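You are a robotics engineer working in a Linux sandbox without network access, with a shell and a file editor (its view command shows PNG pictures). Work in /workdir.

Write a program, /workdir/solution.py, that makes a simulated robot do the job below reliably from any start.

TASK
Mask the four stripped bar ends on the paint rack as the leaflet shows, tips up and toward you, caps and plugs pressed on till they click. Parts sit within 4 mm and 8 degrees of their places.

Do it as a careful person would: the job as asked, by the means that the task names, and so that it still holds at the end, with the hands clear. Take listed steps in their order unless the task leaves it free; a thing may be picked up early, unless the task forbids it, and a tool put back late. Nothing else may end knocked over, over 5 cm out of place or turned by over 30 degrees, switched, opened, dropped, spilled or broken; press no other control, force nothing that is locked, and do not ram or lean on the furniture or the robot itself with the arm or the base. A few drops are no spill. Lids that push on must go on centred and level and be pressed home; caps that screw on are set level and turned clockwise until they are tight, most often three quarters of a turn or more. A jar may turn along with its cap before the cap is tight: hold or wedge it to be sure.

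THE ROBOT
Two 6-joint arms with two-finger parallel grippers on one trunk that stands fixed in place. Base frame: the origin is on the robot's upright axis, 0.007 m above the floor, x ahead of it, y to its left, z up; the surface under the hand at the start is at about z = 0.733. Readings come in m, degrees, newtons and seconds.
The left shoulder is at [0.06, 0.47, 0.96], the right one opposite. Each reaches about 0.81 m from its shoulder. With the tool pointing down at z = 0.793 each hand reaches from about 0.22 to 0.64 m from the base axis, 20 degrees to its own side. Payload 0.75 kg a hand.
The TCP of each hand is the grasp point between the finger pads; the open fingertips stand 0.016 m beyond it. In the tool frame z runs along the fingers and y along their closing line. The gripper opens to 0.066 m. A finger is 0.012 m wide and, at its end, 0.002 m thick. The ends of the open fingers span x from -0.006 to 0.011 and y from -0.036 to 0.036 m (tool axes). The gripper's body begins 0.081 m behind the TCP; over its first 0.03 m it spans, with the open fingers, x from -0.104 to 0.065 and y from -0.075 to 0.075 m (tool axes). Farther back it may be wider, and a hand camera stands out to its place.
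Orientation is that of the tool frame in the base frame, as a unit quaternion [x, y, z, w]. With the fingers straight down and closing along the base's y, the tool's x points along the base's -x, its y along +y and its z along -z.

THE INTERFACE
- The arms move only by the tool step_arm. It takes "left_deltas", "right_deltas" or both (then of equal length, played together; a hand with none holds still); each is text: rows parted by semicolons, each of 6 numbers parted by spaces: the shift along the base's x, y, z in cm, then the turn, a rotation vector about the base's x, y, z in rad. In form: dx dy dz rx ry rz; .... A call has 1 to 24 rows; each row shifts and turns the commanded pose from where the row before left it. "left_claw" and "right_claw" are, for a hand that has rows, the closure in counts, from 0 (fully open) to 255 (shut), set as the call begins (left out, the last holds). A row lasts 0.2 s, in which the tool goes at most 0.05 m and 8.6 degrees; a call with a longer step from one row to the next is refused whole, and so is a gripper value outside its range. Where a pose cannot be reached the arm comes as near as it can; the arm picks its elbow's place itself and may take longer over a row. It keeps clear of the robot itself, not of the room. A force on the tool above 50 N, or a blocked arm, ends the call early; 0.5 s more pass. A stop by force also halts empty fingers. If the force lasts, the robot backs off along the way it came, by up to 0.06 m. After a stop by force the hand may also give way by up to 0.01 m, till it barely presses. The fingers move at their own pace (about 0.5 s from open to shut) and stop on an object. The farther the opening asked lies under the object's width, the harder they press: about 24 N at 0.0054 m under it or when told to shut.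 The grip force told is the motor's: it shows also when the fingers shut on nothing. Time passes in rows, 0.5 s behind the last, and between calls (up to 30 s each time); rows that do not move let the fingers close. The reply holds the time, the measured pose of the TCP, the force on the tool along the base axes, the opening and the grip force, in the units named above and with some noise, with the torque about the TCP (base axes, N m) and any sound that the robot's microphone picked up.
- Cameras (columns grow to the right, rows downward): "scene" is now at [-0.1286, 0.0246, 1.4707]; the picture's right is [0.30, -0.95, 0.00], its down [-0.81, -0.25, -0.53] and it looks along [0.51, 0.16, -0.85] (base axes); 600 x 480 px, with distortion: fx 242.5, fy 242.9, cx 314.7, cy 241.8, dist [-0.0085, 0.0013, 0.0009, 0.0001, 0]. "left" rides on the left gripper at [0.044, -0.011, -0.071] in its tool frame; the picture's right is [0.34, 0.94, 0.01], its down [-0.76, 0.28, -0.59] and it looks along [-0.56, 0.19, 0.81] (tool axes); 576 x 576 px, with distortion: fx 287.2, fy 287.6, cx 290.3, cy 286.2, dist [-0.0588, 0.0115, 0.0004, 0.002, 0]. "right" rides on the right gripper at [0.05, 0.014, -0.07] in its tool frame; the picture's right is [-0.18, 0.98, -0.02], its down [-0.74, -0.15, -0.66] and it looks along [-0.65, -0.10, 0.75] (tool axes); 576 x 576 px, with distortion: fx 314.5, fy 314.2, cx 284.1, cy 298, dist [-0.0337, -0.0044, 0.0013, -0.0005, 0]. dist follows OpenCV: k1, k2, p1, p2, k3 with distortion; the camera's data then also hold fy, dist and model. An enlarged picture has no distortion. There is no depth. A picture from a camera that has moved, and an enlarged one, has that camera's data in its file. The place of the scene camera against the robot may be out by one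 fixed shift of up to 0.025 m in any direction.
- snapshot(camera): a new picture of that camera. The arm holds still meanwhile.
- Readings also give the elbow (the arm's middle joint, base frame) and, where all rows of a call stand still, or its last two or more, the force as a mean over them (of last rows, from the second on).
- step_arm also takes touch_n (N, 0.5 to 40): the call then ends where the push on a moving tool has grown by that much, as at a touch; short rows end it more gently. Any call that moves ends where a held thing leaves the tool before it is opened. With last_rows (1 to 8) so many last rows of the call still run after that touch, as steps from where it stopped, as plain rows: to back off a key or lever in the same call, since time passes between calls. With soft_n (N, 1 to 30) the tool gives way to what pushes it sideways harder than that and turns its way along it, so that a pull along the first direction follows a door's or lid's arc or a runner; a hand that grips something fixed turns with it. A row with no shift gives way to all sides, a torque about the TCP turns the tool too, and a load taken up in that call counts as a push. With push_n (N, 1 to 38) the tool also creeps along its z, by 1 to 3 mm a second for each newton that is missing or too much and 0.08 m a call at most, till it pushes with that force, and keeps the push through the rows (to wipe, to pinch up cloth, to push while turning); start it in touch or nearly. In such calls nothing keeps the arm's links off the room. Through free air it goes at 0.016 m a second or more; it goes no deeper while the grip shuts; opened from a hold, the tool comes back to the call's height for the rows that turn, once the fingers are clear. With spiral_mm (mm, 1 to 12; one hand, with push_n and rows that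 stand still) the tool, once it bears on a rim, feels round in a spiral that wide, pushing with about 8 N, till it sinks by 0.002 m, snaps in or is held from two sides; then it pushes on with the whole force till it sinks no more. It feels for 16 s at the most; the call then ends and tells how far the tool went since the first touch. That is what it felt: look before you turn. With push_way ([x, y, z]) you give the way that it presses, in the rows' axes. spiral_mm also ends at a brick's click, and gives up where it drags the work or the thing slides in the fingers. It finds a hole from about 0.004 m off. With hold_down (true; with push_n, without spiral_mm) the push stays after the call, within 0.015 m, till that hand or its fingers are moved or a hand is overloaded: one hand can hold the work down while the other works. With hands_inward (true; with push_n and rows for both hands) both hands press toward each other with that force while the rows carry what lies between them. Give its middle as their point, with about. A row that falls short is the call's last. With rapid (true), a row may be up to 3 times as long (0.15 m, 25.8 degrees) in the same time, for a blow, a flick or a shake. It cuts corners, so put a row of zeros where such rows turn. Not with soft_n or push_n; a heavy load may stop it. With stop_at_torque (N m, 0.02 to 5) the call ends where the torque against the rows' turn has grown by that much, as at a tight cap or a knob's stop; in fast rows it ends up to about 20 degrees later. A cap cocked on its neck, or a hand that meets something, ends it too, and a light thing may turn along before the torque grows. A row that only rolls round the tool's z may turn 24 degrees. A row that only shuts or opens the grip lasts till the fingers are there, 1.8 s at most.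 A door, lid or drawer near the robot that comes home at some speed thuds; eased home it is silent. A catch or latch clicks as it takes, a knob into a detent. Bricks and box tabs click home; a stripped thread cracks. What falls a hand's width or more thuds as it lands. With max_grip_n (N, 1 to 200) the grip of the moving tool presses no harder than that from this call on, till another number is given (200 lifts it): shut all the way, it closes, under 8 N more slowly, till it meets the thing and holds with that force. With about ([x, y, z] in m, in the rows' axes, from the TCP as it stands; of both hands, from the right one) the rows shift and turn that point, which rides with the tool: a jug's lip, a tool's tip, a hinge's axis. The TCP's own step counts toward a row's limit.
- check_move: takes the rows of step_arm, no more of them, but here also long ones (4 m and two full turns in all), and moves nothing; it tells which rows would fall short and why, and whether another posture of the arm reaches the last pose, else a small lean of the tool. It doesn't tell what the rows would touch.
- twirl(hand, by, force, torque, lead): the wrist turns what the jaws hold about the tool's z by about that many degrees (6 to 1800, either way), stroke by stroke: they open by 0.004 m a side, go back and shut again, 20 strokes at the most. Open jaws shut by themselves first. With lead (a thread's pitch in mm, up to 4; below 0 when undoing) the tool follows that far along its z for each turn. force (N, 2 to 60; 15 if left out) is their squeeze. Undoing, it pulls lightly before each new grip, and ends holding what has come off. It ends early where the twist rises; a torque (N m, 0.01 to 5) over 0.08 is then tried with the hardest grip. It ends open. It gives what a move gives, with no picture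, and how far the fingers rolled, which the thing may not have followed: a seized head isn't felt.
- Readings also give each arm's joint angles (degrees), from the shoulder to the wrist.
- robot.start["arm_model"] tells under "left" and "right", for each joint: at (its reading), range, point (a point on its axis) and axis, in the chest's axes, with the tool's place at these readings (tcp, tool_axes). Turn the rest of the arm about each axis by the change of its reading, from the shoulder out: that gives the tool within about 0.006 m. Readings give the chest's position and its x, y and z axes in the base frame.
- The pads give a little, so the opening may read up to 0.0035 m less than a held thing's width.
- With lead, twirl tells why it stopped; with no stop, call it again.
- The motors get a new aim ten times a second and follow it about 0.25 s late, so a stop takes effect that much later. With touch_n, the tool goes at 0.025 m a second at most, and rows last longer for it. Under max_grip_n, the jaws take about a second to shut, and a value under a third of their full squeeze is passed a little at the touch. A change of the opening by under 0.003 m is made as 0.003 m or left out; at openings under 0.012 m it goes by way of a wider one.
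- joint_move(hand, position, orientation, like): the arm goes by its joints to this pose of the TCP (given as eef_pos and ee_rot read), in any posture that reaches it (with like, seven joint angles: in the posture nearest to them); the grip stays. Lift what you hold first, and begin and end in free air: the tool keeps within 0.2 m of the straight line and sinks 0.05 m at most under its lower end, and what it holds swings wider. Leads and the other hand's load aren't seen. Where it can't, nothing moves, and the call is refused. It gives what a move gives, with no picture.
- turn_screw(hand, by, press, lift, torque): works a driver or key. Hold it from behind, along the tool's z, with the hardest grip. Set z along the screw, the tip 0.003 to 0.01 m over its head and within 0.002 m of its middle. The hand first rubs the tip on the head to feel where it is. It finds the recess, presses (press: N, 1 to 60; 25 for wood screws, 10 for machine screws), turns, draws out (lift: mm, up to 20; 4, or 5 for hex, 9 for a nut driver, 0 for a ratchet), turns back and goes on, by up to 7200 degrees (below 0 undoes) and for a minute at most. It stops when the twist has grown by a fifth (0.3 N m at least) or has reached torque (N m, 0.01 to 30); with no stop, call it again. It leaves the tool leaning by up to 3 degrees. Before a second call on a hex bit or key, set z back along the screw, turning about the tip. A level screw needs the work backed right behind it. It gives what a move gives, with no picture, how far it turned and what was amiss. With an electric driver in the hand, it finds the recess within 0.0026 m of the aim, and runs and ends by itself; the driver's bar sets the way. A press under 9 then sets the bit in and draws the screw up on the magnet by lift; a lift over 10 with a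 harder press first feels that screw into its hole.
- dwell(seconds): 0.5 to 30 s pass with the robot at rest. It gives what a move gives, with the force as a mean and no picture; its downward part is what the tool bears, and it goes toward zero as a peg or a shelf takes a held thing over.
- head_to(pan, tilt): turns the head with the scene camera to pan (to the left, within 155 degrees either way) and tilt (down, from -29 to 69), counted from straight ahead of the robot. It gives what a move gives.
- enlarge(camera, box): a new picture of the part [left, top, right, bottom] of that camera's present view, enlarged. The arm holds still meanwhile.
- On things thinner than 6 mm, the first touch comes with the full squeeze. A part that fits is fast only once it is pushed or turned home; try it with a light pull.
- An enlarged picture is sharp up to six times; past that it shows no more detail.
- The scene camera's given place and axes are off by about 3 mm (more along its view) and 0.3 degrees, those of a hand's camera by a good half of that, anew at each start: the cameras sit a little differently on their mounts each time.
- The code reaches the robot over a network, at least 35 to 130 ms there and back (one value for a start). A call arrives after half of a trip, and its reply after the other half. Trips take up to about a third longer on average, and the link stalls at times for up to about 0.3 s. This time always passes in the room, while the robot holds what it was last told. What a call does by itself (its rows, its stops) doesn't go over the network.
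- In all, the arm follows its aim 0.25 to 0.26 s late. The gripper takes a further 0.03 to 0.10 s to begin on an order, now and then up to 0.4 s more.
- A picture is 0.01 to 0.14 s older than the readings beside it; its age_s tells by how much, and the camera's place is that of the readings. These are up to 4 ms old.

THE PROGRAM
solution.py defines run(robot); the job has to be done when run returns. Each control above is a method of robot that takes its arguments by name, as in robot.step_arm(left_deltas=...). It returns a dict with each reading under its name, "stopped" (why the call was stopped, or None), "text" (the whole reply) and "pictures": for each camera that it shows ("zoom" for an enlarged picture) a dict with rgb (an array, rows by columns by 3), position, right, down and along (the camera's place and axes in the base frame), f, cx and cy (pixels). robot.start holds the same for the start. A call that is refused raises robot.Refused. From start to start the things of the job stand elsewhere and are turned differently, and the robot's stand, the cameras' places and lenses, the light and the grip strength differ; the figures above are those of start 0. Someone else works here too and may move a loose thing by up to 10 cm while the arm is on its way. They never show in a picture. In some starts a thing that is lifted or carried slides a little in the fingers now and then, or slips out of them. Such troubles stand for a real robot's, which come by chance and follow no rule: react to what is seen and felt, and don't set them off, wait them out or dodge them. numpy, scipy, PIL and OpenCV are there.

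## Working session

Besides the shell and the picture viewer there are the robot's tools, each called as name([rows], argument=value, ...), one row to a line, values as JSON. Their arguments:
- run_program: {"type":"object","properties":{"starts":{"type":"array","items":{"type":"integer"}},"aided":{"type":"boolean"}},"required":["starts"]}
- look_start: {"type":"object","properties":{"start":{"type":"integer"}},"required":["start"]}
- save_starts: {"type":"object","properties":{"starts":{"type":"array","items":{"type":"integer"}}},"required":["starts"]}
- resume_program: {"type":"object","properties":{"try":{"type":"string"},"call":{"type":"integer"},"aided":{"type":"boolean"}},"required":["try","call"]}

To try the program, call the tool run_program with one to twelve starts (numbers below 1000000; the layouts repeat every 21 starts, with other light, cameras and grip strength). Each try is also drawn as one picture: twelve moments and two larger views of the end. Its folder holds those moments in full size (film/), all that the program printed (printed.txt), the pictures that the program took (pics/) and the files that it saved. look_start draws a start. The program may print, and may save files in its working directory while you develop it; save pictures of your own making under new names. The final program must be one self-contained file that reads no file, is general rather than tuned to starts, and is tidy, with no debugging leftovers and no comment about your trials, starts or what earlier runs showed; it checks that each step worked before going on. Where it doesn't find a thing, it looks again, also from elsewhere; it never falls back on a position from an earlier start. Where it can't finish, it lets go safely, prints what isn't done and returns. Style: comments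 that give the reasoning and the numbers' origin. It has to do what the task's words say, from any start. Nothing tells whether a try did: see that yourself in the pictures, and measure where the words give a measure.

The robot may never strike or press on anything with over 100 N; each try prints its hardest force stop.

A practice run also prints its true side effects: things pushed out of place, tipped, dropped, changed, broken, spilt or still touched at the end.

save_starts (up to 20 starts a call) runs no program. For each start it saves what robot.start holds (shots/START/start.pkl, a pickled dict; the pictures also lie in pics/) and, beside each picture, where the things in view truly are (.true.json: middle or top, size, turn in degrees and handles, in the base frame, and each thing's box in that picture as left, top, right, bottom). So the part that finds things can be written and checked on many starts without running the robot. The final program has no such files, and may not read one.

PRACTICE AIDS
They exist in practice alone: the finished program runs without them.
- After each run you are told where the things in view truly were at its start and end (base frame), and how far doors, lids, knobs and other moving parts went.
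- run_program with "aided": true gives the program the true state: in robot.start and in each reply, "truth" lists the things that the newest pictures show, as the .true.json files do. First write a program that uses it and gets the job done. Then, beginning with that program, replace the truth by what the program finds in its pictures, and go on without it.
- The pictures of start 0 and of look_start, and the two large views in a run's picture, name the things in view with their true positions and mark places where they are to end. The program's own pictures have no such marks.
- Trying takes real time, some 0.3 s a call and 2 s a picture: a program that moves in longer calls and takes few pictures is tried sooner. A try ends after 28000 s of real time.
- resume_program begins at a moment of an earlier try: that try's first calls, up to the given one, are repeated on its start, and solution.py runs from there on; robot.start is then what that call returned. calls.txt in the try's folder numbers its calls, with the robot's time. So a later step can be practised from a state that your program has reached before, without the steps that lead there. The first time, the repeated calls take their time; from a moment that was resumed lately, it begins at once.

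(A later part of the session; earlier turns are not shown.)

```bash
cd /workdir && cat src/g_plan.py
```

```text
# ---------------------------------------------------------------- planning

class Clutter:
    """All that is on the table besides the job's things, as an upper bound on its height."""
    CELL = 4  # mm

    def __init__(self, world, picture):
        view = TopView(world, picture)
        size = (view.SIZE[1] // self.CELL, view.SIZE[0] // self.CELL)
        light = np.log(cv2.resize(view.rgb, size, interpolation=cv2.INTER_AREA) + 8.0)
        covered = cv2.erode(cv2.resize(view.covered, size), np.ones((3, 3))) > 0
        # Most of the middle is bare table. Shadows dim it, but hardly change its tint.
        light -= np.median(light[35:110, 60:-60].reshape(-1, 3), 0)
        brightness = light.mean(2)
        bare = (np.linalg.norm(light - brightness[..., None], axis=2) < .1) & (brightness > -.8) & (brightness < .5)
        ours = np.zeros(bare.shape, np.uint8)
        for thing in world.known():
            pixels = view.pixels(world.skin(thing.shape, world.pose(thing))) / self.CELL
            ours[tuple(np.clip(pixels, 0, np.subtract(size, 1)).astype(int).T[::-1])] = 1
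        bare = np.uint8(bare & covered) | cv2.dilate(ours, np.ones((7, 7)))
        self.bare = cv2.morphologyEx(cv2.morphologyEx(bare, cv2.MORPH_CLOSE, np.ones((3, 3))),
                                     cv2.MORPH_OPEN, np.ones((3, 3)))
        # Nothing stands before the table's near edge. Elsewhere a thing can be only as tall
        # as the column over its place shows no bare table behind it.
        taken = np.uint8((self.bare == 0) & (np.maximum.accumulate(self.bare, 0) > 0) & covered)
        nadir = (view.eye[:2] - view.CORNER)[::-1] / MM / self.CELL
        column, self.height = taken.copy(), np.zeros(bare.shape, np.float32)
        for height in np.arange(.01, .3, .01):
            self.height[column > 0] = height
            zoom = view.magnification(height)
            column &= cv2.warpAffine(taken, np.c_[np.eye(2) * zoom, nadir * (1 - zoom)], size,
                                     flags=cv2.INTER_NEAREST | cv2.WARP_INVERSE_MAP, borderValue=1)
        self.height = cv2.dilate(self.height, np.ones((5, 5)))

    def cells(self, points):
        cells = (points[:, :2] - TopView.CORNER) / MM / self.CELL
        return tuple(np.clip(cells, 0, np.subtract(self.bare.shape, 1)).astype(int).T)


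def hull_points(corners, spacing):
    """Points about that far apart all over the convex hull of the corners."""
    points = []
    for a, b, c in corners[ConvexHull(corners).simplices]:
        u, v = np.meshgrid(*(steps(0, 1, spacing / 2 / np.linalg.norm(edge)) for edge in (b - a, c - a)))
        inside = u + v <= 1
        points.append(a + np.outer(u[inside], b - a) + np.outer(v[inside], c - a))
    points = np.vstack([corners] + points)
    return points[np.unique(np.round(points / spacing), axis=0, return_index=True)[1]]


def box_points(box, spacing):
    return hull_points(np.array([(x, y, z) for x in box[0] for y in box[1] for z in box[2]]), spacing)


FINGER_POINTS = hull_points(FINGER_CORNERS, 7 * MM)
BODY_POINTS = np.vstack([box_points(box, 14 * MM) for box in HAND_BOXES])
CAMERA_POINTS = box_points(MM * np.array([(-16, 15), (-11, 11), (-24, 4)]), 8 * MM)  # round its lens


def body_points(world, side):
    return np.vstack([BODY_POINTS, CAMERA_POINTS + world.mounts[side][:3, 3]])


def finger_points(opening):
    finger = FINGER_POINTS + EY * opening / 2
    return np.vstack([finger, finger * [1, -1, 1]])


# For each kind, in mm: the width where it is gripped, and the heights between which the fingertips stay.
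WIDTH = {"spindle": 21.1, "collar": 6.0, "bar": 21.6, "cap": 32.1, "plug": 21.7}
GRIP_BAND = {"spindle": (38, 62), "collar": (3.3, 5.3), "cap": (4, 12), "plug": (STEM + 3, 23)}
PAD = np.array([3.5, 0, 10]) * MM  # the middle of the pads' ends in the tool frame
TIP_CORNERS = np.array([[-2.5, 0, 15.7], [10, 0, 15.7]]) * MM
PLAY = 5 * MM                      # each open finger's distance from the part
HOVER = 45 * MM                    # the fingers are clear of any part this far back from its grip

# Ways to have the fingers at a part: its poses in the tool frame (n x 4 x 4), their costs and openings.
Ways = namedtuple("Ways", "held costs openings")


def tool_turn(pitch, spin=0, roll=0):
    return rot(EX * roll * DEG) @ rot(EZ * spin * DEG) @ rot(EY * (180 - pitch) * DEG)


def round_grasps(kind, scale):
    """The pads close across the body, and the tool leans by a pitch about their line.

    The rack lies beyond the reach of an upright tool, so parts are taken at the lean they go on
    with. The steep pitches are for parts that lie on their side or their top.
    """
    low, high = np.array(GRIP_BAND[kind]) * scale * MM
    # A shallow grip helps where room is short. The shallowest reaches over the rack to what is right behind it.
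    for pitch, shallow in [*product(range(-56, 57, 8), (0, 1)), *product(range(28, 57, 4), (1.6,))]:
        R = tool_turn(pitch)
        height = low + shallow * .45 * (high - low) - ((TIP_CORNERS - PAD) @ R[2]).min()
        grip, cost = np.array([shallow * pitch / 24 * MM, 0, height]), .6 * (pitch / 45) ** 2 + shallow ** 2
        # At a pitch of -24 the camera looks along the part, which then hides its seat and shows no tilt.
        cost += {"spindle": 0, "collar": 1.5, "cap": 4, "plug": 10.5}[kind] * max(1 - abs(pitch + 24) / 26, 0) ** 2
        if kind == "collar":
            # The rubber ring is taken by its wall, to stay round. Only a fingertip's lower corner reaches it.
            back = (R @ [6 * MM * np.clip(pitch / 45, -1, 1), 0, 5.7 * MM])[0]
            yield from ((grip + (-back, wall * scale * MM, 0), R, cost) for wall in (-13, 13))
        else:
            yield grip, R, cost
    for pitch, sign in product((72, 90, 108, 124, 132), () if kind == "collar" else (1, -1)):
        R = tool_turn(pitch * sign)
        yield EZ * (high - ((TIP_CORNERS - PAD) @ R[2]).max() if pitch > 120 else (low + high) / 2), R, 1


def bar_grasps(scale):
    """The pads close across the level tube, best at the centre of gravity, 50 mm from the ring's axis.

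    The rolls past 45 degrees are for a bar end that lies on its side or its back.
    """
    upright = product((36, 50, 62), (0, 180), range(-32, 33, 8), range(-48, 49, 8))
    fallen = product((50,), (0, 180), (-150, -120, -90, -75, -64, -57, 57, 64, 75, 90, 120, 150), range(-40, 41, 20))
    for x, spin, roll, pitch in [*upright, *fallen]:
        R, up = tool_turn(pitch, spin, roll), rot(EX * roll * DEG)[:, 2]
        sky = rot(EX * round(roll / 90) * 90 * DEG)[:, 2]
        # The lower fingertip has to clear the table, and both have to reach past the tube's middle.
        height, play = (TUBE_HEIGHT, PLAY) if sky[2] > .5 else (13.3, PLAY / 2)
        lowest = (height * scale * MM + ((TIP_CORNERS - PAD) @ R.T @ sky).min()
                  - abs(R[:, 1] @ sky) * (TUBE_RADIUS * scale * MM + play + 2 * MM))
        rise = max(0, 3 * MM - lowest) / (up @ sky)
        past = -((TIP_CORNERS - PAD) @ R.T @ up).min() - rise
        if past > 2 * MM:
            # Leaning over the bar's tip, the camera looks into its mouth and misses the ring and the spindle.
            blind = (max(pitch - 16, 0) / 9) ** 2 if spin else 0
            cost = (.4 * (np.arccos(min(up @ sky, 1)) / (20 * DEG)) ** 2 + .5 * (pitch / 45) ** 2 + blind
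                    + .6 * (x != 50) + max(0, 2 - past / (2.5 * MM)))
            yield np.array([x, 0, TUBE_HEIGHT]) * scale * MM + up * rise, R, cost


def grasps(kind, scale):
    grips, turns, costs = zip(*(bar_grasps(scale) if kind == "bar" else round_grasps(kind, scale)))
    held = [inverse(frame(grip - R @ PAD, R)) for grip, R in zip(grips, turns)]
    # Each grasp comes twice: where room is short the fingers open just over half as far.
    openings = WIDTH[kind] * scale * MM + 2 * PLAY * np.repeat([1, .55], len(held))
    return Ways(np.array(held + held), np.r_[costs, np.add(costs, 2.5)], openings)


# For pressing, in mm: the height of the top, and the radius at which the fingertips bear on it.
PRESSED_TOP = {"cap": (CAP_HEIGHT, 0), "collar": (COLLAR_HEIGHT, 14.2)}


def presses(kind, scale):
    """The fingertips' outer corners bear on the middle of a cap, or on two points of a collar's rim."""
    height, radius = np.array(PRESSED_TOP[kind]) * scale * MM
    pitches, angles = np.array(list(product(range(16, 57, 8), np.arange(15, 166, 15) * DEG if radius else [0]))).T
    held = [inverse(frame([radius * np.cos(angle), 0, height] - R @ TIP_CORNERS[1], R))
            for R, angle in zip(map(tool_turn, pitches), angles)]
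    return Ways(np.array(held), (pitches / 35) ** 2, np.maximum(2 * radius * np.sin(angles) - 2 * MM, 6 * MM))


def press_stroke(world, thing):
    """The level poses that stand for a mounted cap or collar at the start and end of a press, and its top's slope.

    The first has its rim at the high side's place. The last is centred, and lower than the part's middle.
    """
    height, radius = np.array(PRESSED_TOP[thing.kind]) * world.scale * MM
    seat = world.seat(thing.kind, thing.seat)
    local = inverse(seat) @ world.pose(thing)
    top, uphill = apply(local, EZ * height), -local[:3, 2] * [1, 1, 0]
    first = top + radius * (unit(EZ - local[:3, 2] * local[2, 2]) - unit(uphill)) - EZ * height
    last = EZ * (top[2] - height - 3 * MM) if radius else np.r_[first[:2], min(first[2] - MM, 0)]
    return seat @ frame(first), seat @ frame(last), seat[:3, :3] @ uphill


def posture_cost(q, spare=1):
    """Keeps away from a stretched elbow and a straight wrist, where small moves go badly, and from the robot's own body."""
    turn, elbow, wrist = abs(q[..., 0]) / DEG, q[..., 2] / DEG, abs(q[..., 4]) / DEG
    beyond = (60 - elbow) / 18, (30 - wrist) / 15, (elbow - 135) / 8, (turn - 68) / 4
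    cost = (np.maximum(beyond, 0) ** 2).sum(0) + .1 * q[..., 3] ** 2 + .05 * q[..., 5] ** 2
    margin = spare * np.array([8, 1, 8, 8, 8, 8]) * DEG
    fine = ((q > JOINT_LOW + margin) & (q < JOINT_HIGH - margin)).all(-1) & (elbow > 22 + 6 * spare) & (wrist > 5 + 5 * spare)
    return np.where(fine, cost, np.inf)


class Room:
    """What the hand has to keep clear of: the table, the clutter, the things and the parts planned as (kind, seat)."""

    def __init__(self, world, clutter, without=(), planned=()):
        self.world, self.clutter = world, clutter
        self.bodies = [(thing.shape, world.pose(thing)) for thing in world.known() if thing not in without and not thing.hand]
        self.bodies += [(SHAPES[kind], world.seat(kind, number)) for kind, number in planned]
        skins = [world.skin(shape, pose) for shape, pose in self.bodies]
        self.points, self.ends = np.vstack(skins), np.cumsum([len(skin) for skin in skins])
        self.tree = cKDTree(self.points, balanced_tree=False, compact_nodes=True)
        self.top = self.points[:, 2].max()

    def gaps(self, points):
        """Each point's distance from the table and the things, up to 25 mm; below zero inside them."""
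        gaps = np.minimum(points[:, 2] - self.world.table, .025)
        low = np.flatnonzero(points[:, 2] < self.top + .025)
        distances, nearest = self.tree.query(points[low], distance_upper_bound=.025)
        owners = np.searchsorted(self.ends, nearest, "right")
        for owner in np.unique(owners[distances < .015]):
            (shape, pose), own = self.bodies[owner], owners == owner
            distances[own] *= np.where(shape.contains(apply(inverse(pose), points[low[own]]) / self.world.scale), -1, 1)
        gaps[low] = np.minimum(gaps[low], distances)
        return gaps

    def in_clutter(self, points):
        """How deep the points reach under the clutter's greatest possible height."""
        height = self.clutter.height[self.clutter.cells(points)]
        return (height - (points[:, 2] - self.world.table))[height > 0].max(initial=0)

    def hand_cost(self, side, tool, opening, way_out):
        """What it costs to have the open hand there and along its way out."""
        hand = np.vstack([finger_points(opening), body_points(self.world, side)])
        tips = np.tile(hand[:, 2] > -25 * MM, 3)
        points = np.vstack([apply(tool, hand) + way_out * part for part in (0, .35, 1)])
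        gaps = self.gaps(points)
        # The fingertips are placed to about 1 mm; the rest is known and modelled less well.
        tip_gap, other_gap, depth = gaps[tips].min() - 1.2 * MM, gaps[~tips].min() - 4 * MM, self.in_clutter(points)
        if min(tip_gap, other_gap) < 0:
            return np.inf
        return np.exp(-tip_gap / (1.5 * MM)) + 3 * np.exp(-other_gap / (4 * MM)) + (depth > 0) * (3 + depth / .01)


def way_up(tools):
    """From a grip to where the hand hovers: as straight up as it can while the part is between the pads."""
    closing = tools[..., :3, 1]
    return unit(EZ - closing * closing[..., 2:]) * HOVER


def way_back(tools):
    """Out along the fingers, from under whatever hangs over them."""
    return -tools[..., :3, 2] * HOVER


def way_off(world, kind, seat):
    """From a seat back to where the part hangs 18 mm clear of it."""
    return seat[:3, 2] * (TRAVEL[kind] * world.scale + 18) * MM


def let_go_at(world, kind):
    """How far short of home a part is let go. A collar has a finger in it, and slides down by itself."""
    return (TRAVEL[kind] * world.scale - 2.6) * MM if kind == "collar" else 0


class Station:
    """All the ways in which one arm could be at a part in one pose: costs per way and spin.

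    The clearance of a way is worked out only when it looks the best one.
    """
    GUESS = .5  # what the clearance costs where there is fair room

    def __init__(self, room, side, planner, pose, way_out):
        self.room, self.side, self.openings = room, side, planner.ways.openings
        self.poses = pose @ planner.spins
        self.tools = self.poses @ np.linalg.inv(planner.ways.held)[:, None]
        self.ways_out = way_out(self.tools) if callable(way_out) else way_out + np.zeros(self.tools.shape[:2] + (3,))
        back = self.tools.copy()
        back[..., :3, 3] += self.ways_out
        q = arm_joints(side, self.tools)
        q_back = arm_joints(side, back, q[..., 3])
        self.cost = (posture_cost(q) + posture_cost(q_back)) / 2 + self.GUESS
        # The wrist must not swing through its straight position on the way, nor the tool point upward.
        self.cost[(abs(q - q_back).max(-1) > 50 * DEG) | (q[..., 4] * q_back[..., 4] < 0) | (back[..., 2, 2] > 0)] = np.inf
        # A finger that has to leave past the part's far side would take it along.
        self.cost[abs(np.sum(self.tools[..., :3, 1] * unit(self.ways_out), -1)) > .6] = np.inf
        if planner.kind == "plug" and not callable(way_out):
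            # Only with level fingers does the camera see a tube's mouth past the neighbouring tubes.
            self.cost += (self.tools[..., 2, 1] / .2) ** 4
        self.checked = ~np.isfinite(self.cost)

    def check(self, way):
        """Work out the clearance of this way's best spin; False if that was done before."""
< truncated lines 270-281 >
...self.tools[..., :3, 1] @ uphill) * self.openings[:, None] / 2) * 3 / MM

    def pose(self, way):
        return self.poses[self.cost[way].argmin()]


# One carry: the part's pose in the tool, and its poses (with the spin that suits the arm) at both ends.
Carry = namedtuple("Carry", "cost side held opening start end", defaults=5 * [None])
NO_CARRY = Carry(np.inf)


class Planner:
    """Finds carries for the parts of one kind."""

    def __init__(self, world, kind, ways, sides=SIDES):
        self.kind, self.ways, self.sides = kind, ways, sides
        self.spins = np.array([frame(R=rot(EZ * spin * DEG)) for spin in ([0] if kind == "bar" else range(0, 360, 6))])
        own, self.costs = cKDTree(SHAPES[kind].skin * world.scale), []
        for side in sides:  # the gripper's body and camera have to stay 6 mm from the part itself
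            gaps = [own.query(apply(inverse(held), body_points(world, side)), distance_upper_bound=6 * MM)[0].min()
                    for held in ways.held]
            self.costs.append(np.where(np.isfinite(gaps), np.inf, ways.costs))

    def shun(self, carry):
        """A carry has failed, so the ways within 10 degrees of its own become dearer."""
        like = np.sum(self.ways.held[:, :3, :3] * carry.held[:3, :3], (1, 2)) > 1 + 2 * np.cos(10 * DEG)
        self.costs[self.sides.index(carry.side)] += like

    def stations(self, room, pose, way_out=way_up):
        return [Station(room, side, self, pose, way_out) for side in self.sides]

    def seat_stations(self, room, number):
        world = room.world
        seat = world.seat(self.kind, number)
        # The last 2 mm of a collar's way are left out, as its inner finger comes close over the spindle.
        early = seat[:3, 2] * (let_go_at(world, self.kind) + 2.1 * MM * (self.kind == "collar"))
        return self.stations(room, shifted(seat, early), way_off(world, self.kind, seat) - early)

    def totals(self, *stops):
        return np.array([costs + sum(station.cost.min(1) for station in stations)
                         for costs, *stations in zip(self.costs, *stops)])

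    def carry(self, *stops):
        """The cheapest arm and way that serve one or two stops, each given by its stations."""
        while True:
            totals = self.totals(*stops)
            arm, way = np.unravel_index(totals.argmin(), totals.shape)
            if not np.isfinite(totals[arm, way]):
                return NO_CARRY
            if not any(stop[arm].check(way) for stop in stops):
                return Carry(totals[arm, way], self.sides[arm], self.ways.held[way], self.ways.openings[way],
                             stops[0][arm].pose(way), stops[-1][arm].pose(way))

    def spots(self, room, poses):
        """Free places on the table for these resting poses, as (cost of the crowding, stations)."""
        world, clutter = room.world, room.clutter
        free = clutter.bare.copy()
        free[clutter.cells(room.points)] = 0
        space = cv2.distanceTransform(free, cv2.DIST_L2, 5) * clutter.CELL * MM
        places = np.array(list(product(np.arange(.25, .56, .01), np.arange(-.42, .43, .01), [world.table])))
        for pose in poses:
            footprint = world.skin(SHAPES[self.kind], pose)[::25]
            gaps = space[clutter.cells((places[:, None] + footprint).reshape(-1, 3))].reshape(len(places), -1).min(1)
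            while gaps.max() > .012:  # the roomiest place, then the roomiest that is well away from it
                place = places[gaps.argmax()]
                yield 3 * np.exp(-gaps.max() / .025), self.stations(room, shifted(pose, place))
                gaps[np.linalg.norm(places - place, axis=1) < .025 * len(poses) ** .5] = 0

    def to_table(self, room, poses, starts=None, ends=None):
        """The best carry from `starts` to a free spot. Its cost includes that of going on to `ends`."""
        starts, ends = ([stations] if stations else [] for stations in (starts, ends))
        hopes = [(crowding + self.totals(*starts, spot).min() + self.totals(spot, *ends).min(), crowding, spot)
                 for crowding, spot in self.spots(room, poses)]
        best = NO_CARRY
        for tried, (hope, crowding, spot) in enumerate(sorted(hopes, key=lambda entry: entry[0])):
            if hope >= best.cost or tried >= (15 if best.side else 60):
                break
            first = self.carry(*starts, spot)
            cost = first.cost + crowding + (self.carry(spot, *ends).cost if first.side else 0)
            if cost < best.cost:
                best = first._replace(cost=cost)
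        return best


def upright_poses(kind):
    return [standing(kind, np.zeros(3), yaw * DEG) for yaw in (range(90, 271, 30) if kind == "bar" else [0])]


def halfway_poses(world, part):
    """How a part can be left if the hand can't turn it upright at once.

    A round one is laid on its side. A bar end, let go a little tilted and raised, rocks onto its ring.
    """
    kind, side = part.kind, np.sign(world.pose(part)[2, 1])
    poses = [pose for down in ON_SIDE[kind] if down[1] * side <= 0 for pose in lying(world, kind, np.zeros(3), down, 45)]
    tilted = [shifted(pose, EZ * 9 * MM) @ frame(R=rot(EX * 16 * side * DEG)) for pose in upright_poses(kind)]
    return [tilted, poses] if kind == "bar" else [poses]


class Schedule:
    """Decides which part goes where next."""
    DETOUR = 2.0  # what setting a part down and taking it anew costs beyond the two carries

    def __init__(self, world, clutter):
        self.world, self.clutter = world, clutter
        self.planners = {kind: Planner(world, kind, grasps(kind, world.scale)) for kind in ORDER}

    def room(self, without=(), done=()):
        """The room without some things, and with all seats of some kinds filled."""
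        return Room(self.world, self.clutter, without, [(kind, n) for kind in done for n in self.world.open_seats(kind)])

    def relay(self, part, starts, ends):
        """The best carry to a free spot from which the part can go on, or else be turned further."""
        world, planner, room = self.world, self.planners[part.kind], self.room([part], ORDER)
        up, upright = world.pose(part)[2, 2], upright_poses(part.kind)

        def choices():
            yield upright, ends
            halfway = [poses for poses in halfway_poses(world, part) if poses and up < .9]
            yield from ((poses, onward) for poses in halfway for onward in (ends, None)
                        if onward or poses[0][2, 2] > up + .3)
            spot = planner.to_table(room, [upright, *halfway][-2]) if halfway else NO_CARRY
            if spot.side:  # it stays on its side, but comes to lie better for the next turn
                yield halfway[-1], planner.stations(room, spot.end)

        carries = (planner.to_table(room, poses, starts, onward) for poses, onward in choices())
        return next((carry for carry in carries if carry.side), NO_CARRY)

    def sweep(self, part):
        """The "carry" by which shut fingertips push a part that no grasp reaches about 3 cm into the open, and their way out."""
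        world, planner, pose = self.world, self.planners[part.kind], self.world.pose(part)
        room, around, skin = self.room(), self.room([part]), world.skin(part.shape, pose)[::3]
        pusher, middle, ways = Planner(world, "cap", presses("cap", world.scale)), skin.mean(0), []
        for way in (rot(EZ * angle * DEG)[:, 0] for angle in range(0, 360, 20)):
            gaps = [around.tree.query(skin + way * length)[0].min() for length in steps(0, .03, .005)]
            if min(gaps) > min(gaps[0], 5 * MM) - MM:
                cost = planner.carry(planner.stations(around, shifted(pose, way * .03))).cost
                ways.append((min(cost, 12) - min(gaps[-1], .025) / .005 + way[0], way))
        ways.sort(key=lambda entry: entry[0])
        for (_, way), way_out, depth, spare in product(ways, (way_up, way_back), (.6, .35, .18), (.009, .02)):
            # The fingertips start behind the part, as if they were on top of a cap there.
            path = skin[abs((skin - middle) @ np.cross(EZ, way)) < 7 * MM]
            back = ((path - middle) @ way).min()
            heights = path[(path - middle) @ way < back + .012, 2]
            start = np.r_[(middle + way * (back - spare))[:2], heights.max() - depth * np.ptp(heights)]
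            push = pusher.carry(pusher.stations(room, frame(start - EZ * CAP_HEIGHT * world.scale * MM), way_out))
            if push.side:
                tool, stroke = push.start @ inverse(push.held), way * (spare + .025)
                if around.hand_cost(push.side, shifted(tool, stroke), push.opening, way_out(tool)) < 3:
                    return push._replace(held=inverse(tool) @ pose, start=pose, end=shifted(pose, stroke)), way_out(tool)
        raise Mishap("no hand can get at a %s" % part.kind)

    def rescue(self, kind):
        """A part that those of this kind will shut in once they are mounted, and its carry to a free spot."""
        world, stage = self.world, ORDER.index(kind)
        coming = self.room(world.known(), [kind])
        for later, planner in list(self.planners.items())[stage:]:
            gone = [thing for other in ORDER[:ORDER.index(later) + 1] for thing in world.loose(other)]
            then = self.room(gone, [kind])
            parts = sorted(world.loose(later), key=lambda part: world.pose(part)[1, 3])
            for part, number in zip(parts, world.open_seats(later)):
                cost = planner.carry(planner.stations(then, world.pose(part))).cost
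                if kind == "bar" != later:  # the bar ends will overhang the table
                    column = world.skin(part.shape, world.pose(part))[::9, None] + np.outer(steps(.02, .1, .01), EZ)
                    cost += 5 * (coming.gaps(column.reshape(-1, 3)).min() < 12 * MM)
                if cost > 3.5 and (later != kind or len(parts) > 1):
                    starts = planner.stations(self.room([part]), world.pose(part))
                    if planner.carry(starts).cost < cost - 1.5:
                        yield part, starts, number

    def next_carry(self, kind):
        """The part to move next, its carry (if there is one), and the seat that it goes to (None: to the table)."""
        world, planner, hurry = self.world, self.planners[kind], {}
        for part, starts, number in self.rescue(kind):
            hurry[part] = 10
            if part.kind != kind:
                room = self.room([part], ORDER[:ORDER.index(part.kind)])
                carry = self.relay(part, starts, self.planners[part.kind].seat_stations(room, number))
                if carry.side:
                    return part, carry, None
        parts, numbers = world.loose(kind), world.open_seats(kind)
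        room = self.room()
        starts = {part: planner.stations(self.room([part]), world.pose(part)) for part in parts}
        ends = {number: planner.seat_stations(room, number) for number in numbers}
        for number in numbers:  # a seat that its neighbours will crowd comes first
            last = Room(world, self.clutter, parts, [(kind, other) for other in numbers if other != number])
            hurry[number] = (min(planner.carry(planner.seat_stations(last, number)).cost, 20)
                             - min(planner.carry(ends[number]).cost, 20))
        direct = {(part, number): planner.carry(starts[part], ends[number]) for part in parts for number in numbers}
        pairs = min((list(zip(parts, order)) for order in permutations(numbers)),
                    key=lambda pairs: sum(min(direct[pair].cost, 9) for pair in pairs))
        pairs.sort(key=lambda pair: .1 * min(direct[pair].cost, 9) - hurry.get(pair[0], 0) - hurry[pair[1]])
        for part, number in dict.fromkeys(pairs + list(direct)):
            carry = direct[part, number]
            if carry.cost > 6:
                relay = self.relay(part, starts[part], ends[number])
                if relay.cost + self.DETOUR < carry.cost:
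                    return part, relay, None
            if carry.side:
                return part, carry, number
        return parts[0], NO_CARRY, None


def raised(side, q, lift):
    """The joints that put the tool this much higher, drawn in where the arm would get too straight."""
    tool = shifted(arm_pose(side, q)[0], EZ * lift)
    wrist = tool[:3, 3] - HAND * tool[:3, 2] - SHOULDERS[side]
    reach = max(.58, np.linalg.norm(wrist - EZ * lift))
    beyond = max(0, np.hypot(*wrist[:2]) - np.sqrt(max(reach ** 2 - wrist[2] ** 2, 0)))
    return arm_joints(side, shifted(tool, -beyond * unit(wrist * [1, 1, 0])), q[3])


def joint_line(a, b):
    """Rows from a to b (without a), each at most about 4 cm at the tool and 7 degrees in a joint."""
    n = int(max(abs(b - a)[:3].max() * .6 / .04, abs(b - a).max() / (7 * DEG))) + 1
    return list(np.linspace(a, b, n + 1)[1:])


def route(room, side, start, goal, hand):
    """Joint rows from start to goal that arch over all in the way; hand holds its points and its load's."""
    def rows_through(corners):
        return np.array(corners[:1] + [q for a, b in zip(corners, corners[1:]) for q in joint_line(a, b)])

    def gap_at(rows):
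        points = np.vstack([apply(arm_pose(side, q)[0], hand) for q in rows])
        return room.gaps(points).min() - room.in_clutter(points)

    def roomiest(choices, wanted):
        """The first of these lists of corners whose path keeps the wanted gap, or else the one that comes nearest."""
        best = -np.inf, choices[0]
        for corners in choices:
            if best[0] < wanted and ((corners > JOINT_LOW) & (corners < JOINT_HIGH)).all():
                rows = rows_through(corners)
                gap = gap_at(np.vstack(np.linspace(rows[:-1], rows[1:], 4)[1:]))
                best = max(best, (gap, corners), key=lambda entry: entry[0])
        return best[1]

    def way_out(q):
        """Where something hangs over the hand, it first backs out along the tool, or level, or toward the robot."""
        tool = arm_pose(side, q)[0]
        backs = [arm_joints(side, shifted(tool, -length * unit(way)), q[3])
                 for length in (.03, .06) for way in (tool[:3, 2], tool[:3, 2] * [1, 1, 0], EX)]
        choices = [[q]] + [[q, back] for back in backs if np.isfinite(back).all()]
        return roomiest([corners + [raised(side, corners[-1], .06)] for corners in choices],
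                        min(.012, gap_at([q]) - 2 * MM))[:-1]

    first, last = way_out(start), way_out(goal)[::-1]
    heights = [arm_pose(side, q)[0][2, 3] for q in (first[-1], last[0])]
    arches = [[raised(side, q, level - height) for q, height in zip((first[-1], last[0]), heights) if level > height + .005]
              for level in [min(heights), *(max(heights) + np.arange(0, .16, .03))]]
    corners = roomiest([first + arch + last for arch in arches], min(.02, gap_at([start, goal]) - 2 * MM))
    return eased(rows_through(corners))[1:]
```

```bash
cd /workdir && sed -n 266,284p src/g_plan.py; cat src/i_job.py | head -330
```

```text
        self.checked = ~np.isfinite(self.cost)

    def check(self, way):
        """Work out the clearance of this way's best spin; False if that was done before."""
        entry = way, self.cost[way].argmin()
        if self.checked[entry]:
            return False
        cost = self.room.hand_cost(self.side, self.tools[entry], self.openings[way], self.ways_out[entry])
        self.cost[entry] += max(cost - self.GUESS, 0)
        self.checked[entry] = True
        return True

    def favour(self, middle, uphill):
        """Make the ways cheaper the higher they have a fingertip on a sloping top: by 3 for each mm."""
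        along = (self.tools[..., :3, :3] @ TIP_CORNERS[1] + self.tools[..., :3, 3] - middle) @ uphill
        self.cost -= (along + abs(self.tools[..., :3, 1] @ uphill) * self.openings[:, None] / 2) * 3 / MM

    def pose(self, way):
        return self.poses[self.cost[way].argmin()]
# ---------------------------------------------------------------- the job

# How far under its width the grip is told to close on each kind, in mm. 3 mm gives about 6 N,
# which leaves the thin cap round; 8 mm gives the full force.
SQUEEZE = {"spindle": 8, "collar": 3.8, "bar": 8, "cap": 3, "plug": 8}
PATIENCE = {"spindle": 4, "collar": 2, "bar": 4, "cap": 2, "plug": 1}  # how often a stall is met with more force


def leaning(side, x, y, z, azimuth=0, lean=0):
    """A tool pose given for the right arm (m, degrees), mirrored for the left one."""
    mirror = -1 if side == "left" else 1
    return frame([x, mirror * y, z], rot(EZ * mirror * azimuth * DEG) @ rot(EY * (180 - lean) * DEG))


def same_spin(kind, pose, like):
    """A part's pose with the spin of `like`, if the part is round."""
    return pose if kind == "bar" else spun(pose, like)


class Job:
    def __init__(self, robot):
        self.robot = robot
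        self.world = World(robot.start)
        self.arms = {side: Arm(robot, self.world, side) for side in SIDES}
        self.wide = self.clutter = self.schedule = None
        self.tries = Counter()  # goes at mending each mounted part
        self.setbacks = 0       # mishaps since a part last went on
        self.snap_force = {}    # what each cap has clicked at

    # ---- getting about

    def travel(self, arm, tool, opening=None):
        """Take a hand, with what it holds, over everything to a pose in free air."""
        world, goal = self.world, arm.joints_for(tool, 0)
        if self.clutter is None:  # nothing is known yet, but the hands start well over the table
            return arm.follow(eased([arm.q] + joint_line(arm.q, goal))[1:])
        hand = [finger_points(opening or arm.opening), body_points(world, arm.side)]
        hand += [world.skin(thing.shape, inverse(arm.tool) @ world.pose(thing))[::7]
                 for thing in world.known() if thing.hand == arm.side]
        room = Room(world, self.clutter)
        for _ in range(3):
            with suppress(FellShort):  # this can happen where the wrist is straight; from there it goes on well
                return arm.follow(route(room, arm.side, arm.q, goal, np.vstack(hand)), opening=opening)
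        raise Mishap("the %s arm doesn't get there" % arm.side)

    def park(self, *sides):
        """Over its own shoulder's line a hand is out of the scene camera's view and the other's way."""
        for side in sides:
            tool = leaning(side, .3, -.45, self.world.table + .31)
            if np.linalg.norm(self.arms[side].tool[:3, 3] - tool[:3, 3]) > .04:
                self.travel(self.arms[side], tool)

    # ---- looking

    def overview(self):
        """The whole work area from the scene camera, put together from six enlarged parts."""
        self.park(*SIDES)
        corners = np.array([(x, y, self.world.table) for x in (.2, .84) for y in (-.56, .56)])
        pixels = self.wide.project(apply(inverse(self.wide.told), corners))
        low, high = np.maximum(pixels.min(0), 0), np.minimum(pixels.max(0), self.wide.size)
        tile = self.wide.size * ((high - low) / (2.85, 1.9) / self.wide.size).max()
        boxes = [np.r_[u, v, u + tile[0], v + tile[1]] for v in (low[1], high[1] - tile[1])
                 for u in np.linspace(low[0], high[0] - tile[0], 3)]
        picture = Picture("scene", stitched([
            self.robot.enlarge(camera="scene", box=[int(edge) for edge in box])["pictures"]["zoom"] for box in boxes]))
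        self.world.prepare(picture)
        return picture

    def get_to_know(self):
        """Find the things, then learn where the hands truly are."""
        world = self.world
        self.park(*SIDES)
        self.robot.head_to(pan=(0, 9, -9)[self.setbacks % 3], tilt=50)
        self.wide = Picture("scene", self.robot.snapshot(camera="scene")["pictures"]["scene"])
        picture = self.overview()
        find_upright(world, picture)
        if len(world.known()) < len(world.things) / 2:
            raise Mishap("most of the parts don't show")
        self.clutter = Clutter(world, picture)
        for arm in self.arms.values():
            self.calibrate(arm)
        if len(world.known()) < len(world.things):
            # A part that wasn't found is one of the patches of clutter that are under 5 cm wide.
            picture = self.take_stock(cv2.morphologyEx(self.clutter.bare, cv2.MORPH_CLOSE, np.ones((13, 13))))
        self.clutter = Clutter(world, picture)
        self.schedule = Schedule(world, self.clutter)

    def viewpoints(self, side):
        """Tool poses in free air from which a hand's camera looks over the table."""
        room = Room(self.world, self.clutter)
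        grid = product((.28, .36, .44, .52), (-.42, -.3, -.18, -.06, .06), self.world.table + np.array([.17, .25]),
                       (-60, 10, 80, 140), (0, 22))
        tools = [leaning(side, *entry) for entry in grid]
        return [tool for tool in tools
                if posture_cost(arm_joints(side, tool)) < 1.5 and room.hand_cost(side, tool, WIDEST, -.03 * EZ) < .1]

    def calibrate(self, arm):
        """Learn an arm's joint offsets from the four views that tell the most."""
        world, useful = self.world, 0
        views = [(tool, world.preview(arm.side, arm_joints(arm.side, tool))) for tool in self.viewpoints(arm.side)]
        for _ in range(10):
            # A bearing is good to about 2 mrad.
            gains = [np.linalg.slogdet(np.eye(len(H)) + H @ world.P @ H.T / .002 ** 2)[1] * (len(H) >= 8) for _, H in views]
            self.travel(arm, views.pop(np.argmax(gains))[0])
            useful += world.recognise(arm.picture())
            if useful == 4:
                return self.park(arm.side)
        raise Mishap("the %s hand's camera doesn't show the parts" % arm.side)

    def look(self, arm, *bodies, but=()):
        """Look closely at some (kind, pose) and learn from what shows; returns the picture and the sightings."""
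        picture = arm.picture(np.vstack([self.world.skin(SHAPES[kind], pose)[::10] for kind, pose in bodies]))
        return picture, self.world.observe(picture, [thing for thing in self.world.known() if thing not in but])

    def sees(self, arm, thing):
        """Look closely at a part; returns whether it shows about where it was."""
        self.world.loosen(thing.slot, spread([.7, .7, 0], [0, 0, .5]))
        picture, seen = self.look(arm, (thing.kind, self.world.pose(thing)))
        if thing in seen and thing.kind == "cap" and thing.seat is None:
            find_flipped(self.world, picture, thing)
        return thing in seen

    def look_at_held(self, arm, thing, *bodies, but=()):
        """See how a part sits in the fingers, where it may have slid or swung."""
        world = self.world
        held = inverse(arm.tool) @ world.pose(thing)
        to_origin = lever(held[:3, 3] - PAD)
        world.loosen(thing.slot, to_origin @ spread([.6, .1, .6], [.4, 1.2, .4]) @ to_origin.T)
        picture, seen = self.look(arm, (thing.kind, world.pose(thing)), *bodies, but=[thing, *but])
        poses = [arm.tool @ frame(PAD + EZ * slid * MM, rot(EY * swing * DEG)) @ frame(-PAD) @ held
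                 for slid in (-4, 0, 4) for swing in range(-44, 45, 4)]
        near = world.match(picture, [thing]).get(thing)
        wide = world.sight(picture, thing, poses, 8 * MM, floor=.36)
        if wide and (not near or wide.merit > 1.2 * near.merit):
            world.put_in_hand(thing, arm.side, inverse(arm.tool) @ world.from_picture(picture, wide.pose), spread(3, 4))
            near = wide
        if not near or not world.absorb(picture, {thing: near}):
            raise Mishap("the %s doesn't show in the hand" % thing.kind)
        return picture

    def look_at_seat(self, arm, thing, number):
        """See a held part and its seat in one picture; returns the seat."""
        world, kind = self.world, thing.kind
        bars = [world.mounted("bar", number)] if kind == "plug" else []
        picture = self.look_at_held(arm, thing, (kind, world.seat(kind, number) @ frame(EZ * TRAVEL[kind] * MM / 3)), but=bars)
        if not all(find_swung(world, picture, bar, 10) for bar in bars):
            raise Mishap("a bar end's mouth doesn't show where it was")
        return world.seat(kind, number)

    def inspect(self, arm, thing):
        """Look whether a part that was left on its seat is all the way on."""
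        world, kind, number = self.world, thing.kind, thing.seat
        bars = [world.mounted("bar", number)] if kind == "plug" else []
        world.jostle(number)
        seat = world.seat(kind, number)
        picture, _ = self.look(arm, (kind, seat), (kind, seat @ frame(EZ * TRAVEL[kind] * MM)), but=[thing, *bars])
        if bars and find_swung(world, picture, thing, 20):
            world.observe(picture, bars)
        if not any(find_on_seat(world, picture, thing, number, swing) for swing in (6, 40)):
            raise Mishap("the %s doesn't show on its seat" % kind)

    def look_at_swing(self, arm, thing):
        """See how far a mounted bar end, or its plug, has swung round."""
        world = self.world
        bar, plug = (world.mounted(kind, thing.seat) for kind in ("bar", "plug"))
        picture, _ = self.look(arm, (thing.kind, world.pose(thing)), but=[bar, plug])
        # From above, the bare tube mirrors the table, and its edges are faint.
        if not (plug and find_swung(world, picture, plug, 20) or find_swung(world, picture, bar, 20, floor=.3)):
            raise Mishap("a mounted %s doesn't show where it was" % thing.kind)

    def take_stock(self, bare=None):
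        """Look over the whole table for what has moved or gone missing; returns the picture."""
        world, bare = self.world, self.clutter.bare if bare is None else bare
        picture = self.overview()
        for bar in world.known("bar"):
            if bar.seat is not None and not find_swung(world, picture, bar, 30):
                find_swung(world, picture, bar, 180)
        seen = world.observe(picture, world.known())
        for kind in (*ORDER[::-1], "holder"):  # from the top down, as each part hides those under it
            for thing in world.known(kind):
                if thing not in seen and not world.is_covered(thing) and world.in_view(picture, thing):
                    world.lose(thing)
            if kind in ORDER and world.missing(kind):
                world.prepare(picture)
                find_mounted(world, picture, kind)
        world.prepare(picture)
        find_missing(world, picture, bare, .6)
        self.search_by_hand(bare)
        return picture

    def search_by_hand(self, bare):
        """What the scene camera can't see may show to a hand, most likely near where it last was.

        Each view takes in what the others left out, and makes do with a poorer fit.
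        """
        world = self.world
        lost = [thing.last_place for thing in world.things if not thing.known]
        if not lost:
            return
        ground = np.array(list(product(np.arange(.22, .75, .03), np.arange(-.5, .51, .03), [world.table])))
        views, unseen = [], 1 + 30 * np.exp(-cKDTree(lost).query(ground[:, :2])[0] / .07)
        for side in SIDES:
            for tool in self.viewpoints(side):
                camera = tool @ world.mounts[side]
                places, steep = apply(inverse(camera), ground), unit(camera[:3, 3] - ground)[:, 2]
                views.append((side, tool, (abs(places[:, :2]).max(1) < .85 * places[:, 2]) * (steep > .6) * steep))
        for floor in np.linspace(.58, .5, 10):
            side, tool, shown = views.pop(np.argmax([view[2] @ unseen for view in views]))
            unseen *= 1 - .8 * shown
            self.park(*set(SIDES) - {side})
            self.travel(self.arms[side], tool, WIDEST)
            picture = self.arms[side].picture()
            world.observe(picture, world.known())
            find_missing(world, picture, bare, floor)
            if len(world.known()) == len(world.things):
                return
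        raise Mishap("a %s is nowhere to be seen" % next(thing.kind for thing in world.things if not thing.known))

    # ---- handling

    def approach(self, arm, thing, carry, way=way_up):
        """Hover over a part and look at it; returns the exact tool pose for the carry and the way back from it."""
        world, tool = self.world, carry.start @ inverse(carry.held)
        way = way(tool) if callable(way) else way
        self.park(*set(SIDES) - {arm.side})
        arm.parted = carry.opening
        self.travel(arm, shifted(tool, way), arm.parted)
        if thing.seat is not None and thing.kind in ("bar", "plug"):
            self.look_at_swing(arm, thing)
        elif thing.seat is not None:
            if world.is_cocked(thing, 5) and thing.kind == "cap" or not self.sees(arm, thing):
                self.inspect(arm, thing)
        else:
            if not self.sees(arm, thing):
                world.lose(thing)
            if not thing.known or np.linalg.norm((world.pose(thing) - carry.start)[:3, 3]) > 6 * MM:
                raise Mishap("the %s isn't where it was" % thing.kind)
        return same_spin(thing.kind, world.pose(thing), carry.start) @ inverse(carry.held), way

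    def descend(self, arm, tool, way):
        if arm.correction(shifted(tool, way), PAD, unit(way), 3 * MM, .02)[0] > 1:
            arm.line(shifted(tool, .8 * way))
        arm.line(shifted(tool, unit(way) * MM), 8 * MM)
        if not arm.settle(tool, across=1 * MM, along=1 * MM):
            arm.back_off(shifted(tool, way))
            raise Mishap("the fingers met something on their way down")

    def let_go(self, arm, way):
        arm.relax()
        arm.grip(arm.parted)
        arm.line(shifted(arm.tool, way))

    def pick(self, arm, thing, carry):
        world, kind = self.world, thing.kind
        width = WIDTH[kind] * world.scale * MM
        tool, way = self.approach(arm, thing, carry)
        self.descend(arm, tool, way)
        arm.grip(width - SQUEEZE[kind] * MM, gently=SQUEEZE[kind] < 5)
        if not (arm.holds and -4.5 * MM < arm.opening - width < 2 * MM):  # the pads give by up to 3.5 mm
            self.let_go(arm, way)
            raise Mishap("the fingers missed the %s" % kind)
        held = inverse(arm.tool) @ tool @ carry.held
        turn = rot(EY * twist_between(carry.held, held)[4])
        slid = (apply(held @ inverse(carry.held), PAD) - PAD) * [1, 0, 1]
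        held = frame(PAD + slid, turn) @ frame(-PAD) @ carry.held
        to_origin = lever(held[:3, 3] - PAD)
        world.put_in_hand(thing, arm.side, held, to_origin @ spread([.5, .4, .5], [1, 1.5, 1]) @ to_origin.T)
        arm.line(shifted(arm.tool, way))
        self.look_at_held(arm, thing)

    def aim(self, arm, thing, pose):
        """The tool pose that puts the held part at this pose, and the part's origin in the tool."""
        now = self.world.pose(thing)
        held = inverse(arm.tool) @ now
        return same_spin(thing.kind, pose, now) @ inverse(held), held[:3, 3]

    def bring(self, arm, thing, carry, way):
        """Carry the held part to that far short of the carry's end."""
        held = same_spin(thing.kind, inverse(arm.tool) @ self.world.pose(thing), carry.held)
        self.travel(arm, shifted(carry.end @ inverse(held), way))

    def set_down(self, arm, thing, carry):
        world, kind = self.world, thing.kind
        self.bring(arm, thing, carry, EZ * 20 * MM)
        with suppress(Mishap):  # even a part that doesn't show is safest on the table
            self.look_at_held(arm, thing)
        tool, point = self.aim(arm, thing, carry.end)
        arm.line(shifted(tool, EZ * 3 * MM), 8 * MM)
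        arm.settle(shifted(tool, EZ * 3 * MM), point, across=3 * MM, along=2 * MM)
        arm.line(tool, strain=STILL)
        pose = world.pose(thing)
        if pose[2, 2] > .9:
            pose = standing(kind, np.r_[pose[:2, 3], world.table], heading(pose[:3, 0]))
        world.put_on_table(thing, pose, 3, lies_flat=pose[2, 2] > .9)
        self.let_go(arm, way_up(tool))

    def sweep(self, thing):
        carry, way = self.schedule.sweep(thing)
        arm = self.arms[carry.side]
        tool, way = self.approach(arm, thing, carry, way)
        self.descend(arm, tool, way)
        self.world.lose(thing)
        stroke = (carry.end - carry.start)[:3, 3]
        arm.line(shifted(tool, stroke), 4 * MM, strain=STILL)
        arm.back_off(shifted(tool, way + .6 * stroke))
        self.take_stock()

    def line_up(self, arm, thing, number):
        """Hold a part 2 mm before its seat, by pictures that show both.

        Returns whether it got there, the tool's pose with the part home, the part's origin in the
        tool, and the seat's axis.
        """
        world, kind = self.world, thing.kind
        travel = TRAVEL[kind] * world.scale * MM
        for gap, across in ((8 * MM, 2 * MM), (2 * MM, .9 * MM)):
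            seat = self.look_at_seat(arm, thing, number)
            axis, (home, point) = seat[:3, 2], self.aim(arm, thing, seat)
            goal = shifted(home, axis * (travel + gap))
            if not np.isfinite(posture_cost(arm.joints_for(home, arm.q[3]), spare=0)):
                raise Mishap("the %s has turned too far in the fingers" % kind)
            if gap > 5 * MM:
                arm.line(goal, 6 * MM)
            there = arm.settle(goal, point, axis, across, gap / 4 + 1.3 * MM)
        return there, home, point, axis

    def slide(self, arm, home, point, axis, travel, end, patience):
        """Edge a part along its seat till it is `end` short of home; returns whether it has entered.

        Steps are short till it is past the chamfers. Each time it stalls it is wiggled, under 1.5 N more.
```

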